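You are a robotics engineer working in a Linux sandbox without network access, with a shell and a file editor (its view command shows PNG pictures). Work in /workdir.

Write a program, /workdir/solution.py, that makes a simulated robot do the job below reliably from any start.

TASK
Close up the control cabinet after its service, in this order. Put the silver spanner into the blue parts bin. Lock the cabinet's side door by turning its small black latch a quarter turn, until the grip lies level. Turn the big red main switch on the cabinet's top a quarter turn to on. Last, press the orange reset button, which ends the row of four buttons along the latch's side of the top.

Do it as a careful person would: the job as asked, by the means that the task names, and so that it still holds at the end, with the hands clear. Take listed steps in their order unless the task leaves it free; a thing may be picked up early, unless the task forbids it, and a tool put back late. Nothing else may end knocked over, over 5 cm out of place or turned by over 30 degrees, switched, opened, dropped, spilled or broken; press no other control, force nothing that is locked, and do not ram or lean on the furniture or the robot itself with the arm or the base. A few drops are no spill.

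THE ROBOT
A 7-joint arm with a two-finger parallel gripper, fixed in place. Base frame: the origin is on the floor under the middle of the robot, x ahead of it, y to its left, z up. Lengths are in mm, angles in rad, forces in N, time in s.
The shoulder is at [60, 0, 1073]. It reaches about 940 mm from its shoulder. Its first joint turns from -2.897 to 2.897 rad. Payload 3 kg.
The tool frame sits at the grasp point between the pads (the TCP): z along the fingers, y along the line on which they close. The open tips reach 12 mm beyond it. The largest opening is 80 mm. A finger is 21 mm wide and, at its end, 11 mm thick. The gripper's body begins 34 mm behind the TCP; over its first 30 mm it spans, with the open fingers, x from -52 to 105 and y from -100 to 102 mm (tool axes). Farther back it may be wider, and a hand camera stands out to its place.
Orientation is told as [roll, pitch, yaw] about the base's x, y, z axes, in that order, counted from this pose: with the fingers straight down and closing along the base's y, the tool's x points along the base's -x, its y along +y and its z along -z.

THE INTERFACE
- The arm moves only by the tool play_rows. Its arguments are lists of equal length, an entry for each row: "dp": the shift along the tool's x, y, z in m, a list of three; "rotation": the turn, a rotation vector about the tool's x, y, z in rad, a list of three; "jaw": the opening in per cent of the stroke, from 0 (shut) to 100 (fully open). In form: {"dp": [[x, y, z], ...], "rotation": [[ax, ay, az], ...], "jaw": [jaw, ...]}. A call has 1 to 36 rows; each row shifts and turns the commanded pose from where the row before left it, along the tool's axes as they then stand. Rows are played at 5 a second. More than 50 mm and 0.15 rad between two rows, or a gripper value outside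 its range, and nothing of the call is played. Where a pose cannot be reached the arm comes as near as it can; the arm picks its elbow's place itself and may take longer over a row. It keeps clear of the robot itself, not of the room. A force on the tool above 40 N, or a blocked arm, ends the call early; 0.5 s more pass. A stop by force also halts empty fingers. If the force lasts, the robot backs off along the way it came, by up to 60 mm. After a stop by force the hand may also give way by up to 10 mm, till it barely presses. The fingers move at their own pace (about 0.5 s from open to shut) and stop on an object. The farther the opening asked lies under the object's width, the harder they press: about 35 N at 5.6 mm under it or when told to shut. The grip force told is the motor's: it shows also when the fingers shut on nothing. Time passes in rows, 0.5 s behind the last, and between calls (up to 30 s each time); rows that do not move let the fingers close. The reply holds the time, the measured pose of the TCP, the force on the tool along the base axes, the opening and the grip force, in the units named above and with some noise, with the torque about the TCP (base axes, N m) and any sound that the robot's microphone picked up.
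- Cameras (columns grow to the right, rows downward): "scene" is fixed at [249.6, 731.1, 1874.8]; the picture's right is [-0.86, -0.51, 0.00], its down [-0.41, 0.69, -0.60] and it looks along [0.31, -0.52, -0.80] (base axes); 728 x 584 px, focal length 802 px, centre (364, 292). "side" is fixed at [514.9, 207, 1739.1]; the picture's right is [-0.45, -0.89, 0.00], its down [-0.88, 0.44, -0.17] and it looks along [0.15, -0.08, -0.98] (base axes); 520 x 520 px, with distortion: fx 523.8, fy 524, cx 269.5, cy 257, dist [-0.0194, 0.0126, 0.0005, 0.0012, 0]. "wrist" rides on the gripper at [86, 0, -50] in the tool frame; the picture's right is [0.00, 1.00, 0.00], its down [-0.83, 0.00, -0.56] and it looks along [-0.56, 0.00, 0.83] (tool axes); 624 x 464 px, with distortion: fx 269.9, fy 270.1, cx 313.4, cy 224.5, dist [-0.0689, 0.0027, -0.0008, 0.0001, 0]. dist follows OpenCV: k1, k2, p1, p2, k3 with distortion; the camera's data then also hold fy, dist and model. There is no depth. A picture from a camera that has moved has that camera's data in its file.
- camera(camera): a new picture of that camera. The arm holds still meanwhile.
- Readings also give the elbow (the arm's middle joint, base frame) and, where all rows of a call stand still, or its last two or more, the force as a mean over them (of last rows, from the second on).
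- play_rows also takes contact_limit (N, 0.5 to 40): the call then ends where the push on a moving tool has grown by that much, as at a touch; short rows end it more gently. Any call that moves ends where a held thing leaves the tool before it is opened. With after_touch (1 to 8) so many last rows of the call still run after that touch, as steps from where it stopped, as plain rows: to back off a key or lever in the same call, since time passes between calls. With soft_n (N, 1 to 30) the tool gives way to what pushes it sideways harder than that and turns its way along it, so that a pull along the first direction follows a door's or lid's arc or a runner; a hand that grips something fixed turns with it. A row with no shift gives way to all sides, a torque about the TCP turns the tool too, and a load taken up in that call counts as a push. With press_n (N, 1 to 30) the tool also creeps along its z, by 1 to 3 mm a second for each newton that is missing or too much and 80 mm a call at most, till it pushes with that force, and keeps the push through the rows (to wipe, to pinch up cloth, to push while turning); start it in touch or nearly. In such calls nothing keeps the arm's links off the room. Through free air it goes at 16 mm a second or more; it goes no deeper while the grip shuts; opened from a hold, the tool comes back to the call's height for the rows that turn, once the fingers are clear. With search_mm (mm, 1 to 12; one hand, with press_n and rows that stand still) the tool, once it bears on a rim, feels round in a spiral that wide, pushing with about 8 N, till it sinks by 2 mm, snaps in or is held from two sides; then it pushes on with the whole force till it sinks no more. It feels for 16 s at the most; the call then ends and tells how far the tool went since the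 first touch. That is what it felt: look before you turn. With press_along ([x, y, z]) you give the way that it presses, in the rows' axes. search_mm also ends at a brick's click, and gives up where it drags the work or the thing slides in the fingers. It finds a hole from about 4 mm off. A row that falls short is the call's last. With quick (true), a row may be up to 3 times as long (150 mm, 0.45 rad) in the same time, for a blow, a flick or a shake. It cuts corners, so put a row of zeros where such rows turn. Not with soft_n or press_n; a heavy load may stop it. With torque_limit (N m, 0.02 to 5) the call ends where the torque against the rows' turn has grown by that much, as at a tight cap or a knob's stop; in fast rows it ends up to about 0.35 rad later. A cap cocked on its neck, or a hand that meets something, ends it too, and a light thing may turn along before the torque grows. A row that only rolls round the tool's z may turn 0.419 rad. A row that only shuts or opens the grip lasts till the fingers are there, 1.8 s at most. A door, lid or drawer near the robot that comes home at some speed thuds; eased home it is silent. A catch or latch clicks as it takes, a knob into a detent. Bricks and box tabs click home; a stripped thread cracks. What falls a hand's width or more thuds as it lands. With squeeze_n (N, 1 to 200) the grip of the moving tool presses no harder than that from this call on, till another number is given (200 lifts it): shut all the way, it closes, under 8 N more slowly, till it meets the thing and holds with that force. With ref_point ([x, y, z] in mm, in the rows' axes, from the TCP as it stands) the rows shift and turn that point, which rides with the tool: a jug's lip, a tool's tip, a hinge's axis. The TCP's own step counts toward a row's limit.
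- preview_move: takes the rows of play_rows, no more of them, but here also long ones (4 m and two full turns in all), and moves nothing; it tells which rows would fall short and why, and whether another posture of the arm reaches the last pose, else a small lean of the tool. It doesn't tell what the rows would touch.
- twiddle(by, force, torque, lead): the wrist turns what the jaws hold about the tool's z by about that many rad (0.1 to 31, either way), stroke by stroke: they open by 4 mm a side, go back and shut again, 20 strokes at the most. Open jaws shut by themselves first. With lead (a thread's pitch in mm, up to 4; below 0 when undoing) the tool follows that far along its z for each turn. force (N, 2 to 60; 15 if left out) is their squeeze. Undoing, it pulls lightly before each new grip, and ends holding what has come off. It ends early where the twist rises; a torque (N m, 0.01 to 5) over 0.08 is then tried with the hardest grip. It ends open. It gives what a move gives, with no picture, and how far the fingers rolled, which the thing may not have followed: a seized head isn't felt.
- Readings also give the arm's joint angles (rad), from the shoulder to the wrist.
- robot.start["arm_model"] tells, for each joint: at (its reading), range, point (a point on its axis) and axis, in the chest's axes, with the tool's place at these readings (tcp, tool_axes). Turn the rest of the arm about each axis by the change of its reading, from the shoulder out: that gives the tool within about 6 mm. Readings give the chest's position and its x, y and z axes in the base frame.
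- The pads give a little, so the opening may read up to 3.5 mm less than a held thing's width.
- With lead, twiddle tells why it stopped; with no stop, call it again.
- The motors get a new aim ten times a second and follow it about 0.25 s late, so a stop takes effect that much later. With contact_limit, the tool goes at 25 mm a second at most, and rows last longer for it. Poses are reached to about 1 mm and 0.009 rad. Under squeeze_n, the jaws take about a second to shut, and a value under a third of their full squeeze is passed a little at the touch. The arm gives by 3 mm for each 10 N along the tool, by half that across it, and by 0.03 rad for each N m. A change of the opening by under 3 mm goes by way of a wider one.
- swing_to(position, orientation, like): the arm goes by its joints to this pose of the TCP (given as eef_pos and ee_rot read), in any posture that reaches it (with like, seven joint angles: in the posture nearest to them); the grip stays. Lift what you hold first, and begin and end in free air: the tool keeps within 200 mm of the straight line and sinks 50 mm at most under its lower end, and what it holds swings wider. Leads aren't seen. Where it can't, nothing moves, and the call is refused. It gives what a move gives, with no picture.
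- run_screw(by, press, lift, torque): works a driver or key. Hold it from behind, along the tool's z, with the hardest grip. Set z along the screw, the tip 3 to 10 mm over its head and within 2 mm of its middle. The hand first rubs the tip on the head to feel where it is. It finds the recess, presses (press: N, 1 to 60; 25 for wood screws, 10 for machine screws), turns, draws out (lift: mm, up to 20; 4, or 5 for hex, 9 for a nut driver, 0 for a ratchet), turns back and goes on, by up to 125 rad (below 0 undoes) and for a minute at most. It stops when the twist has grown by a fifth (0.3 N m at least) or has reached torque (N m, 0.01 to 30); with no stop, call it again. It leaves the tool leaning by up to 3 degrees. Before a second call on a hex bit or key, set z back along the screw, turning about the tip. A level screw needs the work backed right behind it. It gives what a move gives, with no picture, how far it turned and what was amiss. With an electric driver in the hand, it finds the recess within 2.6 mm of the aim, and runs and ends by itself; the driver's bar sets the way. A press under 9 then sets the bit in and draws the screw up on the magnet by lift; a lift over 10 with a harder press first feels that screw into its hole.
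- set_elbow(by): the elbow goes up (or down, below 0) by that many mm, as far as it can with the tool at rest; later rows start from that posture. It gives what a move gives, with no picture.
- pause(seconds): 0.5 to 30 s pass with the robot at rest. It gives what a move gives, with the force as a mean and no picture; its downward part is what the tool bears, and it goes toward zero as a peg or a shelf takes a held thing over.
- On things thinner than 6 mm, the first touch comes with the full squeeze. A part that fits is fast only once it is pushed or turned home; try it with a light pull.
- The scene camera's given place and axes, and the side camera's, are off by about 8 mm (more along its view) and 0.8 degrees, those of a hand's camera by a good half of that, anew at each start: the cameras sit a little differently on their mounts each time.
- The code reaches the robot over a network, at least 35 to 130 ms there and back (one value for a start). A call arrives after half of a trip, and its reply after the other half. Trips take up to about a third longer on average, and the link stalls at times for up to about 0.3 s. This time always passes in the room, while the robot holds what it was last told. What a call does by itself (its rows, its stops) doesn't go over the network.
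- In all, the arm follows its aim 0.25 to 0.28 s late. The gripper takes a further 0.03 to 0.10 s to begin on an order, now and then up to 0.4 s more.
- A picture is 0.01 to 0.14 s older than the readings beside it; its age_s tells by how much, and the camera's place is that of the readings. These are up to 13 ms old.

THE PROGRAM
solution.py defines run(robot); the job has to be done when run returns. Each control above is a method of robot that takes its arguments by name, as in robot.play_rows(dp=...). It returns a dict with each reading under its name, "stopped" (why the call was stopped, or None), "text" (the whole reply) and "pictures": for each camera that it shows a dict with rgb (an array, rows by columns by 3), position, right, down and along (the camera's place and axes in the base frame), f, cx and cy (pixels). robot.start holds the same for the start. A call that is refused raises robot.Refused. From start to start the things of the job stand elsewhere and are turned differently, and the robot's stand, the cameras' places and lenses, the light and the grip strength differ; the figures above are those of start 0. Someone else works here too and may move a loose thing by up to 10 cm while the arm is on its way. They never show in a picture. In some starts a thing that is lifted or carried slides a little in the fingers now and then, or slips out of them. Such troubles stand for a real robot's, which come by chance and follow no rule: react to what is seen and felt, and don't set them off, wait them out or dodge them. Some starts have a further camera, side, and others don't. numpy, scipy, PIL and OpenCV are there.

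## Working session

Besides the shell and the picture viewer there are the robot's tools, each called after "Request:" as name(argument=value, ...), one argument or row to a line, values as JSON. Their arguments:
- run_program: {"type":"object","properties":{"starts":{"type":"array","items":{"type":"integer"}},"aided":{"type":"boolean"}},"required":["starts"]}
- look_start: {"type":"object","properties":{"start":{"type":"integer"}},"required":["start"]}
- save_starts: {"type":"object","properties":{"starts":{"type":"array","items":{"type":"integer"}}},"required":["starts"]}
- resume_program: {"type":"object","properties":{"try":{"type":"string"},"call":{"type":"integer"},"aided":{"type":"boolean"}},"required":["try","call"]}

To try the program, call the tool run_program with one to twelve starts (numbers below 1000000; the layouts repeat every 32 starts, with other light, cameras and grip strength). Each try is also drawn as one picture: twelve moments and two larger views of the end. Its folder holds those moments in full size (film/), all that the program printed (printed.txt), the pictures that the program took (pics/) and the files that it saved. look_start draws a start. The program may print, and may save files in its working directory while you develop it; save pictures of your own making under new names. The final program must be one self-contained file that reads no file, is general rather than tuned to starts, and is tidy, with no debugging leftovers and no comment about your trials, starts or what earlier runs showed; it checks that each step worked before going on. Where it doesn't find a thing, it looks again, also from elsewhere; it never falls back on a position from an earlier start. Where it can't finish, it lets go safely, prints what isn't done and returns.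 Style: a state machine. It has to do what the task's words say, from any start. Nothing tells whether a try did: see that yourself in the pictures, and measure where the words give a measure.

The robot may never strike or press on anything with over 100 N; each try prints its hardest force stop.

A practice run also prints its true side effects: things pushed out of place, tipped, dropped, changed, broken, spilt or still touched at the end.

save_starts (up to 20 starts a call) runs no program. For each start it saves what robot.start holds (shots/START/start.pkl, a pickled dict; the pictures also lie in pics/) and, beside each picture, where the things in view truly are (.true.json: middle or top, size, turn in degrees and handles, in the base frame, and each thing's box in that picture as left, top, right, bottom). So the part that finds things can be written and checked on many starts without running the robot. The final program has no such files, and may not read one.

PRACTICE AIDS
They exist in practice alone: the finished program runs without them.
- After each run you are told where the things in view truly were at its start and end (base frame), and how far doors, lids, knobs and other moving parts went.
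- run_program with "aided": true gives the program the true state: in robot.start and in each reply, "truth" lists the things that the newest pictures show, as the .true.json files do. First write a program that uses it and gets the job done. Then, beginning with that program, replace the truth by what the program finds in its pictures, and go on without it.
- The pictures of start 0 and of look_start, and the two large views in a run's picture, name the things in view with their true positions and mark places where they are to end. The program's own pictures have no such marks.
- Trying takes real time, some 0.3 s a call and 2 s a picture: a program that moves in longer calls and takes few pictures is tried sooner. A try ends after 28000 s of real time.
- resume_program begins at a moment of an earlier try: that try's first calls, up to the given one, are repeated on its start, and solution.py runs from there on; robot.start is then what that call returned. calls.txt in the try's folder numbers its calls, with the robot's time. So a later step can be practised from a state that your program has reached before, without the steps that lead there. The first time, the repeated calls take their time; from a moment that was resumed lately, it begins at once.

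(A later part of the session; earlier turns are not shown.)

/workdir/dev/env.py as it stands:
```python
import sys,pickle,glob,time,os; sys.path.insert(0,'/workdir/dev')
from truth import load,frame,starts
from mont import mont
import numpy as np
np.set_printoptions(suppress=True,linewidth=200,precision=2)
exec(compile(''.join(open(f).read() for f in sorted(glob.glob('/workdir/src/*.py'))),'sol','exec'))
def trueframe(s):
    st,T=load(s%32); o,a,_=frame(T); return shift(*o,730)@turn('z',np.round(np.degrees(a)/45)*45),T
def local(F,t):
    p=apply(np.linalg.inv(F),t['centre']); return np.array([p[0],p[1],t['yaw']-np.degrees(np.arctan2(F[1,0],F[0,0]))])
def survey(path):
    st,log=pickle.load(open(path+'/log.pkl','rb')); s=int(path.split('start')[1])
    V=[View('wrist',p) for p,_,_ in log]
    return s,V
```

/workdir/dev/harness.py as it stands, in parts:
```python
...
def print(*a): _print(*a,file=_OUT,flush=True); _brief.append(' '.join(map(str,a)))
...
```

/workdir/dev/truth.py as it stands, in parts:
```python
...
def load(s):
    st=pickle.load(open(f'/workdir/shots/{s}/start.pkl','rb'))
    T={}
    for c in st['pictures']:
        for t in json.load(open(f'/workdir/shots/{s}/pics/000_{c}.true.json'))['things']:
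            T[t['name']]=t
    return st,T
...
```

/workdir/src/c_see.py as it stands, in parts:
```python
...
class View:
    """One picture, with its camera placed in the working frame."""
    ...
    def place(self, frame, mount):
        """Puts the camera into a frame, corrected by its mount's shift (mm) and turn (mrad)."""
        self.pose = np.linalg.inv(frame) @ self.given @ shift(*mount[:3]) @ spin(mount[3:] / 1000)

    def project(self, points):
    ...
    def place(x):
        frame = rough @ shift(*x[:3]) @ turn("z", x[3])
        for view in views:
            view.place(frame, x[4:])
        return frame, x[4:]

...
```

View /workdir/runs/012_start15/film.png

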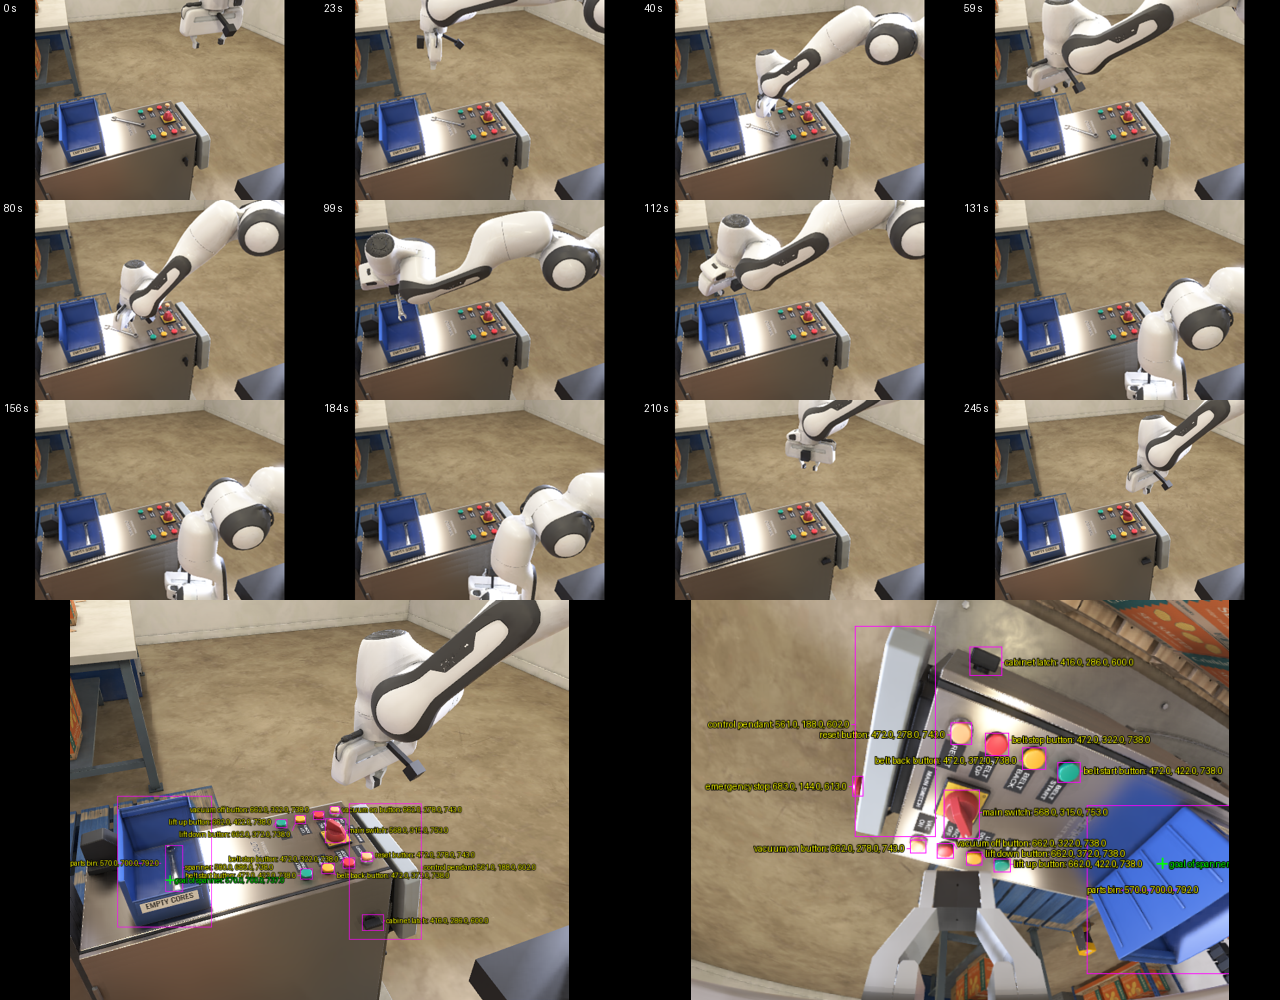

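```bash
cd /workdir; cat > dev/tr.sh <<'E'
# compact trace: tr.sh run_folder [from] [to]
sed -e "s/array(//g; s/np.float64(//g; s/np.float32(//g; s/np.int64(//g; s/)//g; s/('spanner', /sp/; s/('parts bin', /bin/; s/'contact_limit'/cl/; s/the force on the tool changed.*//; s/  */ /g; s/\([0-9]\.[0-9][0-9]\)[0-9]*/\1/g" $1/trace.txt | cut -c1-190 | sed -n "${2:-1},${3:-\$}p"
E
sh dev/tr.sh runs/012_start0 | sed 's/ q \[.*\] t / t /' | sed -n '20,400p'
```

```text
 play_ 2 [-10. 230.1 350. ] F [0.1, -0.1, -0.6] T 0.02 open 80.1 t 20.6 
 pic 5 sp[ 57., 221., 4., 162., 1.] bin[ 57., 356., 62., -90., 0.]
 find_bin [ 57.12 357.18 87.97]
 find_spanner ([ 57. , 221. , 162.5], 0.57, 0.95
CHOOSE
 plan_for ('DRAG', [ 70.35, 216.79, 18. ], [ 0., 0., -1.], [ 0, -50, 0]
DRAG
 swing 0 [ 70.4 216.8 214.5] F [0.0, -0.7, -0.8] T 0.05 open 80.1 t 29.5 
 play_ 2 [ 70.4 216.8 215.6] F [-0.4, -0.5, 0.5] T 0.05 open 0.0 t 30.9 
 pic 6 sp[ 57., 221., 4., 162., 1.] bin[ 57., 356., 62., -90., 0.]
 fit_bin ([ 56.11, 356. , 87.73], 0.95, 20
 find_spanner ([ 57. , 222. , 161.5], 0.75, 0.95
 play_ 5 {cl: 5} [ 69.9 217. 76.9] F [-0.4, -0.1, 1.0] T 0.01 open 0.0 t 37.4 
 play_ 2 {cl: 5} [ 70.8 216.9 78.4] F [0.4, -0.1, 0.0] T 0.02 open 0.0 t 38.4 
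 pic 7 sp[ 57., 221., 4., 162., 1.] bin[ 57., 356., 62., -90., 0.]
 fit_bin ([ 57.12, 357.18, 87.97], 0.0, 0
 find_spanner ([ 57. , 222. , 161.5], 0.82, 0.90
 play_ 3 {cl: 5} [ 70.2 216.9 26.3] F [-0.9, 1.3, 0.3] T 0.03 open 0.0 t 41.5 
 play_ 2 {cl: 5} [ 70.1 216.8 24. ] F [-0.3, 0.0, 0.0] T 0.01 open 0.0 t 42.5 
 play_ 10 {cl: 3} [ 70.4 217. 13.8] F [-0.3, -1.0, -0.1] T 0.02 open 0.0 t 45.0 
 play_ 10 [ 69.9 216.6 216.8] F [0.4, 0.0, 1.3] T 0.03 open 0.0 t 47.6 
SURVEY
 swing 0 [ 0.1 19.8 250.3] F [0.1, -0.1, 0.1] T 0.04 open 0.0 t 50.1 
 play_ 2 [ 0.2 20. 250.1] F [-0.1, 0.0, 0.7] T 0.06 open 0.0 t 51.1 
 pic 8 sp[-42., 214., 4., 162., 1.] bin[ 57., 356., 62., -90., 0.]
 swing 0 [-70.2 100.2 230.1] F [0.3, -0.1, -0.2] T 0.01 open 0.0 t 54.9 
 play_ 2 [-70.1 100.1 230. ] F [0.0, 0.5, -0.4] T 0.03 open 0.0 t 55.8 
 pic 9 sp[-42., 214., 4., 162., 1.] bin[ 57., 356., 62., -90., 0.]
 swing 0 [ -9.7 110.1 220. ] F [-0.4, 0.3, -0.2] T 0.07 open 0.0 t 58.6 
 play_ 2 [-10.2 110.1 219.8] F [0.9, 0.1, 0.8] T 0.01 open 0.0 t 59.6 
 pic 10 sp[-42., 214., 4., 162., 1.] bin[ 57., 356., 62., -90., 0.]
 swing 0 [-109.7 289.8 309.7] F [-0.4, -0.2, -0.3] T 0.05 open 0.0 t 61.8 
 play_ 2 [-110. 289.8 310.9] F [-0.2, 0.2, -0.3] T 0.05 open 0.0 t 62.8 
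 pic 11 sp[-42., 214., 4., 162., 1.] bin[ 57., 356., 62., -90., 0.]
 swing 0 [-10. 229.8 349.9] F [0.3, -0.2, 0.8] T 0.01 open 0.0 t 65.4 
 play_ 2 [-10.2 229.9 349.8] F [-0.2, -0.2, -0.5] T 0.04 open 0.0 t 66.4 
 pic 12 sp[-42., 214., 4., 162., 1.] bin[ 57., 356., 62., -90., 0.]
 find_bin [ 57.35 357.24 87.86]
 find_spanner ([-42. , 216. , 162.5], 0.72, 1.0
CHOOSE
 plan_for ('DRAG', [-42., 216., 18.], [ 0., 0., -1.], [ 0, -30, 0]
DRAG
 swing 0 [-41.9 216.4 215.4] F [0.5, -0.3, 0.3] T 0.03 open 0.0 t 73.4 
 play_ 2 [-42.2 215.1 215.1] F [-0.8, -1.2, -0.4] T 0.04 open 0.0 t 74.3 
 pic 13 sp[-42., 214., 4., 162., 1.] bin[ 57., 356., 62., -90., 0.]
 fit_bin ([ 55.87, 357.06, 87.87], 1.0, 14
 find_spanner ([-41. , 215. , 162.5], 0.66, 1.0
 play_ 5 {cl: 5} [-42.3 216.7 77.3] F [-0.5, 1.0, -1.1] T 0.06 open 0.0 t 80.8 
 play_ 2 {cl: 5} [-41.4 215.9 78. ] F [0.3, 0.4, 0.0] T 0.04 open 0.0 t 81.8 
 pic 14 sp[-42., 214., 4., 162., 1.] bin[ 57., 356., 62., -90., 0.]
 fit_bin ([ 57.35, 357.24, 87.86], 0.0, 0
 find_spanner ([-40., 215., 163.], 0.78, 1.0
 play_ 3 {cl: 5} [-42.6 215.3 25.8] F [0.1, -0.6, -0.3] T 0.08 open 0.0 t 84.8 
 play_ 2 {cl: 5} [-42.4 216.2 24.5] F [0.3, 0.4, 0.0] T 0.04 open 0.0 t 85.8 
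 play_ 10 {cl: 3} [-41.9 216.4 18.2] F [1.1, 0.4, 0.4] T 0.01 open 0.0 t 87.9 ["stopped in row 8: 
 play_ 7 {'press_n': 6} [-41.6 187.2 18.4] F [-1.2, 0.7, 6.7] T 0.07 open 0.0 t 89.9 
 play_ 9 [-41.8 186.8 211.6] F [-0.4, -1.0, 0.9] T 0.05 open 0.0 t 92.2 
 swing 0 [-51.5 145.7 215.3] F [-0.1, 0.1, 0.5] T 0.01 open 0.0 t 93.3 
 play_ 2 [-52.5 146.8 214.2] F [-1.0, -0.1, -0.3] T 0.05 open 0.0 t 94.3 
 pic 15 sp[-41., 187., 4., 165., 1.] bin[ 57., 356., 62., -90., 0.]
 find_spanner ([-41., 188., 165.], 0.80, 1.0
CHOOSE
 plan_for ('DRAG', [-41., 188., 18.], [ 0., 0., -1.], [ 0, -10, 0]
DRAG
 swing 0 [-40.6 187.9 214.8] F [-0.1, 0.0, 0.0] T 0.04 open 0.0 t 100.7 
 play_ 2 [-40.8 188.5 215.5] F [0.5, -0.5, -0.2] T 0.01 open 0.0 t 101.6 
 pic 16 sp[-41., 187., 4., 165., 1.] bin[ 57., 356., 62., -90., 0.]
 fit_bin ([ 57.35, 357.24, 87.86], 0.0, 0
 find_spanner ([-41. , 186. , 166.5], 0.61, 1.0
 play_ 5 {cl: 5} [-40.9 188.1 78. ] F [-0.3, 0.2, -0.6] T 0.03 open 0.0 t 108.1 
 pic 17 sp[-41., 187., 4., 165., 1.] bin[ 57., 356., 62., -90., 0.]
 fit_bin ([ 57.35, 357.24, 87.86], 0.0, 0
 find_spanner ([-43. , 188. , 164.5], 0.83, 0.79
 play_ 3 {cl: 5} [-41.8 187.4 23.5] F [-0.6, -0.3, 0.2] T 0.04 open 0.0 t 111.2 
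 play_ 2 {cl: 5} [-40.8 187.9 25.4] F [0.3, -0.6, -0.2] T 0.04 open 0.0 t 112.2 
 play_ 11 {cl: 3} [-40.4 188.8 18.4] F [0.9, -1.1, 0.5] T 0.02 open 0.0 t 114.5 ["stopped in row 9: 
 play_ 3 {'press_n': 6} [-40.4 179.7 18.1] F [0.5, 1.2, 5.8] T 0.08 open 0.0 t 115.7 
 play_ 9 [-39.6 179.2 211.6] F [0.1, 0.6, -0.5] T 0.02 open 0.0 t 118.0 
 swing 0 [-51. 138.1 215.5] F [0.5, 1.0, -0.4] T 0.05 open 0.0 t 119.3 
 play_ 2 [-51.3 138.4 214.2] F [0.2, 0.1, -0.5] T 0.02 open 0.0 t 120.3 
 pic 18 sp[-41., 178., 4., 167., 1.] bin[ 57., 356., 62., -90., 0.]
 find_spanner ([-40., 179., 167.], 0.79, 1.0
CHOOSE
 plan_for ('GRASP', [ 6.77, 168.2 , 13.64], [-0.17, 0.04, -0.98], None
GRASP
 swing 0 [ 7.1 167.9 215.3] F [0.7, 0.0, 0.5] T 0.02 open 0.0 t 127.9 
 play_ 2 [ 6.6 168. 214.7] F [-0.7, 1.4, 0.3] T 0.04 open 30.2 t 129.3 
 pic 19 sp[-41., 178., 4., 167., 1.] bin[ 57., 356., 62., -90., 0.]
 fit_bin ([ 56.31, 356.96, 90.59], 0.92, 13
 find_spanner ([-43., 180., 166.], 0.63, 0.99
 play_ 6 {cl: 5} [ 6.8 168.9 72.9] F [-0.4, 0.9, 0.6] T 0.04 open 30.2 t 136.0 
 play_ 2 {cl: 5} [ 6.6 167.8 73.9] F [-0.8, -0.5, 0.0] T 0.04 open 30.2 t 137.0 
 pic 20 sp[-41., 178., 4., 167., 1.] bin[ 57., 356., 62., -90., 0.]
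 fit_bin ([ 57.35, 357.24, 87.86], 0.0, 0
 find_spanner ([-43. , 177. , 167.5], 0.63, 0.56
 play_ 3 {cl: 5} [ 6.8 169. 19.6] F [0.3, -0.2, -0.4] T 0.03 open 30.2 t 140.0 
 play_ 2 {cl: 5} [ 6.6 168. 21.2] F [0.1, 0.6, -0.2] T 0.05 open 30.2 t 141.0 
 play_ 11 {cl: 3} [ 7.1 167.2 13.9] F [-0.7, 0.1, 0.5] T 0.04 open 30.2 t 143.6 ["stopped in row 10: 
 play_ 2 [ 7.1 167.4 15.1] F [0.7, 0.2, 0.4] T 0.03 open 30.2 t 144.5 
 play_ 2 {'squeeze_n': 200} [ 7.1 167.4 15.1] F [0.3, -0.8, 0.1] T 0.05 open 11.9 t 145.7 
STOW
 play_ 11 [ 7.5 168. 259.5] F [0.5, -0.1, -0.5] T 0.03 open 11.9 t 148.6 
 play_ 14 [ 76.2 341.3 260.8] F [1.0, -0.4, -0.8] T 0.02 open 11.9 t 151.9 
 pic 21 sp[ 47., 347., 220., 177., 48.] bin[ 57., 356., 62., -90., 0.]
 fit_bin ([ 57.99, 356.35, 89.79], 0.93, 31
 play_ 5 {cl: 4} [ 78.5 339.4 138.6] F [0.8, 0.4, -0.4] T 0.02 open 11.9 t 157.7 
 play_ 2 [ 78.6 339.5 138.8] F [0.9, -0.3, 0.0] T 0.05 open 40.1 t 158.8 
CHECK_BIN
 play_ 5 [ 77. 340.3 215.3] F [-0.5, 0.0, 0.5] T 0.03 open 40.1 t 160.4 
 swing 0 [ 23.7 296.1 270.3] F [-0.4, 0.0, -0.2] T 0.04 open 40.1 t 162.0 
 play_ 2 [ 23.1 296. 269.9] F [-0.3, -0.4, 1.3] T 0.04 open 40.1 t 163.0 
 pic 22 sp[ 74., 370., 8., 170., 179.] bin[ 57., 356., 62., -90., 0.]
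 fit_bin ([ 55.88, 355.85, 90.02], 0.78, 56
 spanner_in_bin True
RETURN_BIN
LATCH
 swing 0 [-99.7 -0.4 300.1] F [0.3, -0.3, 0.2] T 0.04 open 40.1 t 168.2 
 play_ 2 [-100.5 0.8 299.8] F [-0.3, 0.3, 0.0] T 0.04 open 35.8 t 169.1 
 swing 0 [-203.5 44.5 239.7] F [-0.4, 0.0, 0.7] T 0.01 open 35.8 t 172.0 
 play_ 2 [-202.8 43.4 240.7] F [0.0, 0.6, -1.2] T 0.05 open 35.8 t 172.9 
 preview None
 play_ 2 [-202.8 43.9 239.6] F [0.4, 0.5, -0.8] T 0.02 open 35.8 t 173.9 
 play_ 12 [-202.5 44.3 -130.2] F [-0.9, 0.4, -0.3] T 0.04 open 35.8 t 176.9 
 play_ 4 [-202.6 -26.1 -129.5] F [-0.1, 1.0, 0.3] T 0.02 open 35.8 t 178.2 
 pic 23 sp[ 74., 370., 8., 170., 179.] bin[ 57., 356., 62., -90., 0.]
 read_grip (0.0, [2., 0.], 0.67
 play_ 2 [-203.5 -25.9 -130.7] F [-0.1, -0.6, 0.5] T 0.04 open 35.8 t 179.4 
 play_ 2 {cl: 6} [-172.7 -26.6 -129.9] F [0.9, 1.3, -0.1] T 0.02 open 35.8 t 181.4 
 play_ 2 {'squeeze_n': 15} [-172.7 -26.6 -129.9] F [-0.2, -0.3, -0.6] T 0.04 open 10.1 t 183.7 
 play_ 24 {'torque_limit': 0.8} [-172.7 -26.4 -129.6] F [-0.4, 0.1, 1.5] T 0.37 open 10.5 t 189.6 
 play_ 2 [-172.7 -26.4 -129.7] F [-0.4, -0.2, 0.1] T 0.04 open 36.4 t 190.7 
 play_ 2 [-203.1 -26.4 -128.9] F [0.9, -0.2, -1.2] T 0.02 open 36.4 t 191.7 
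 play_ 2 [-203.1 -26.1 -130.4] F [0.4, -0.3, -0.3] T 0.03 open 36.4 t 192.6 
 pic 24 sp[ 74., 370., 8., 170., 179.] bin[ 57., 356., 62., -90., 0.]
 read_grip (90.0, [-1., 4.], 0.63
latch at 90 degrees
 play_ 4 [-203.1 43.9 -130.3] F [-0.5, -0.2, 0.0] T 0.02 open 36.4 t 194.3 
 play_ 12 [-201.6 46. 239.1] F [0.1, -0.5, -0.4] T 0.04 open 36.4 t 197.2 
SWITCH
 swing 0 [ 0.3 -0.2 279.8] F [-0.3, -0.2, -0.7] T 0.01 open 36.4 t 201.6 
 play_ 2 [ 0. -0.2 281.1] F [-0.3, -0.3, 0.5] T 0.0 open 48.2 t 202.5 
 play_ 7 [ 0.8 0.2 97.2] F [0.5, 0.2, -0.1] T 0.02 open 48.2 t 204.5 
 play_ 2 [ 0.6 0.4 98.3] F [-0.4, 0.8, -0.5] T 0.02 open 48.2 t 205.4 
 pic 25 sp[ 74., 370., 8., 170., 179.] bin[ 57., 356., 62., -90., 0.]
 read_grip (-3.0, [4., 1.], 0.60
 play_ 2 [-1. 0.7 98.1] F [0.8, -0.1, -0.6] T 0.03 open 48.2 t 206.6 
 play_ 3 {cl: 6} [-0.3 -0.5 38.6] F [-0.1, 0.2, 0.6] T 0.02 open 48.2 t 209.7 
 play_ 2 {'squeeze_n': 200} [ 0. -0. 38.8] F [1.9, -0.1, 0.4] T 0.11 open 39.3 t 210.8 
 play_ 2 [-0.2 -1.1 38.8] F [-0.1, 0.0, -0.2] T 0.01 open 48.5 t 211.8 
 play_ 3 [-0.4 -0.2 98.3] F [-0.7, 0.9, -0.4] T 0.01 open 48.5 t 212.9 
 play_ 2 [-0.7 -1. 98.7] F [-0.2, -0.9, -0.2] T 0.05 open 48.5 t 213.9 
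 pic 26 sp[ 74., 370., 8., 170., 179.] bin[ 57., 356., 62., -90., 0.]
 read_grip (0.0, [4., 1.], 0.61
switch at 0 degrees 0.61 
SWITCH
 play_ 6 [ 0.5 -1.6 214.7] F [0.5, 0.4, 0.1] T 0.02 open 48.5 t 216.0 
 swing 0 [ -0. -0.1 280.1] F [-0.4, -0.2, -0.1] T 0.02 open 48.5 t 216.9 
 play_ 2 [ 0.2 -0.3 280.1] F [0.8, 0.8, -0.3] T 0.04 open 48.5 t 217.9 
 play_ 7 [ 0.2 0.4 98. ] F [-0.1, 0.3, -0.1] T 0.03 open 48.5 t 219.9 
 pic 27 sp[ 74., 370., 8., 170., 179.] bin[ 57., 356., 62., -90., 0.]
 read_grip (-1.0, [4., 1.], 0.60
 play_ 2 [ 0.2 0.4 98. ] F [-0.2, -0.2, 0.5] T 0.0 open 48.5 t 220.9 
 play_ 3 {cl: 6} [-0.4 -0.5 40. ] F [0.7, 0.0, 0.1] T 0.02 open 48.5 t 224.0 
 play_ 2 {'squeeze_n': 200} [-0.3 0.3 41.9] F [-0.7, 1.1, 6.1] T 0.42 open 12.8 t 225.2 
 play_ 24 {'torque_limit': 1.2} [ 0.7 0.3 42. ] F [2.2, -1.0, 4.2] T 0.58 open 12.8 t 230.5 ['heard: click']
 play_ 2 [ 0.7 0.3 42. ] F [-0.6, -0.5, -1.4] T 0.04 open 47.8 t 232.1 
 play_ 3 [ 0.2 -0.9 95.2] F [-0.3, -0.1, 0.5] T 0.05 open 47.8 t 233.3 
 play_ 2 [ 0.5 0.6 97.5] F [-0.5, 0.0, 0.3] T 0.02 open 47.8 t 234.2 
 pic 28 sp[ 74., 370., 8., 170., 179.] bin[ 57., 356., 62., -90., 0.]
 read_grip (90.0, [1., 4.], 0.74
switch at 90 degrees 0.74 heard: click
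RESET
 play_ 6 [ 1.2 -0.2 215.8] F [0.2, 0.4, 0.1] T 0.05 open 0.2 t 236.2 
 swing 0 [-95.1 -35.7 214.8] F [-0.4, 0.9, -0.6] T 0.02 open 0.2 t 238.0 
 play_ 2 [-94.8 -35.9 214.7] F [-0.4, -0.1, 0.6] T 0.02 open 0.2 t 238.9 
 play_ 6 [-95.2 -36.6 64.2] F [0.8, -0.5, 0.1] T 0.04 open 0.2 t 240.7 
 play_ 2 {cl: 4} [-95.8 -35. 31.9] F [-0.8, -0.2, 0.3] T 0.04 open 0.2 t 242.7 
 play_ 2 {cl: 4} [-94.8 -36.3 33.3] F [0.0, -0.4, 0.9] T 0.04 open 0.2 t 243.7 
 play_ 18 {cl: 8} [-94.7 -36.7 26.4] F [-0.6, 1.0, 4.0] T 0.06 open 0.2 t 247.4 ['heard: click', "stopped in row 16: 
 play_ 9 [-93.9 -37.5 215. ] F [-0.1, -0.6, 0.2] T 0.01 open 0.2 t 249.7 
The cabinet is closed up.
```

```bash
cd /workdir; cat dev/mont.py; cat > dev/l1.py <<'E'
from env import *
L15=pickle.load(open('runs/012_start15/log.pkl','rb')); L0=pickle.load(open('runs/012_start0/log.pkl','rb'))
ims=[]
for e in (L0[23],L0[24],L15[17],L15[22]):
    v=View(e['pic']); v.place(e['frame'],e['mount'])
    c=v.project([[-170,-26,-130]])[0].astype(int)
    im=cv2.resize(v.rgb[c[1]-80:c[1]+80,c[0]-80:c[0]+80],None,fx=4,fy=4,interpolation=cv2.INTER_CUBIC)
    im=(255*(im/255.)**0.55).astype(np.uint8)
    P=lambda p:tuple(((v.project([p])[0]-c+80+.5)*4).astype(int).tolist())
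    for u,col in((-178,(255,0,0)),(-160,(0,255,0)),(-150,(0,0,255))):
        cv2.circle(im,P([u,-26,-130]),2,col,-1)
        for a in range(0,360,20): cv2.circle(im,P([u,-26+15*np.cos(np.radians(a)),-130+15*np.sin(np.radians(a))]),1,col,-1)
    ims.append(im)
    print(e['truth'].get('cabinet latch'))
cv2.imwrite('dev/v.jpg',np.vstack([np.hstack(ims[:2]),np.hstack(ims[2:])])[...,::-1])
E
OMP_NUM_THREADS=1 python dev/l1.py
```

```text
import pickle,cv2,numpy as np,sys,json
def mont(ims,cols,w=None):
    H=max(i.shape[0] for i in ims);W=max(i.shape[1] for i in ims)
    rows=(len(ims)+cols-1)//cols
    o=np.zeros((rows*H,cols*W,3),np.uint8)
    for k,i in enumerate(ims):
        o[k//cols*H:k//cols*H+i.shape[0],k%cols*W:k%cols*W+i.shape[1]]=i
    if w: o=cv2.resize(o,(w,int(o.shape[0]*w/o.shape[1])),interpolation=cv2.INTER_AREA)
    return o
if __name__=='__main__':
  for cam in ['scene','wrist','side']:
    ims=[]
    for s in range(20):
        st=pickle.load(open(f'shots/{s}/start.pkl','rb'))
        if cam in st['pictures']:
            im=st['pictures'][cam]['rgb'][...,::-1].copy()
            cv2.putText(im,str(s),(10,40),0,1.3,(0,255,255),3)
            ims.append(im)
    cv2.imwrite(f'dev/m_{cam}.jpg',mont(ims,5,2000))
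{'name': 'cabinet latch', 'centre': [498.0, 122.0, 602.0], 'handles': [[486.0, 133.0, 600.0]], 'moves': 'turns', 'axis': [0.71, -0.71, 0.0], 'pivot': [499.0, 121.0, 600.0], 'now': 0.0, 'shut_open': [0.0, 90.0]}
{'name': 'cabinet latch', 'centre': [496.0, 121.0, 600.0], 'handles': [[486.0, 133.0, 600.0]], 'moves': 'turns', 'axis': [0.71, -0.71, 0.0], 'pivot': [499.0, 121.0, 600.0], 'now': 90.0, 'shut_open': [0.0, 90.0]}
{'name': 'cabinet latch', 'centre': [416.0, 288.0, 602.0], 'handles': [[399.0, 288.0, 600.0]], 'moves': 'turns', 'axis': [1.0, 0.0, 0.0], 'pivot': [417.0, 288.0, 600.0], 'now': 0.0, 'shut_open': [0.0, 90.0]}
{'name': 'cabinet latch', 'centre': [416.0, 286.0, 600.0], 'handles': [[399.0, 288.0, 600.0]], 'moves': 'turns', 'axis': [1.0, 0.0, 0.0], 'pivot': [417.0, 288.0, 600.0], 'now': 90.0, 'shut_open': [0.0, 90.0]}
```

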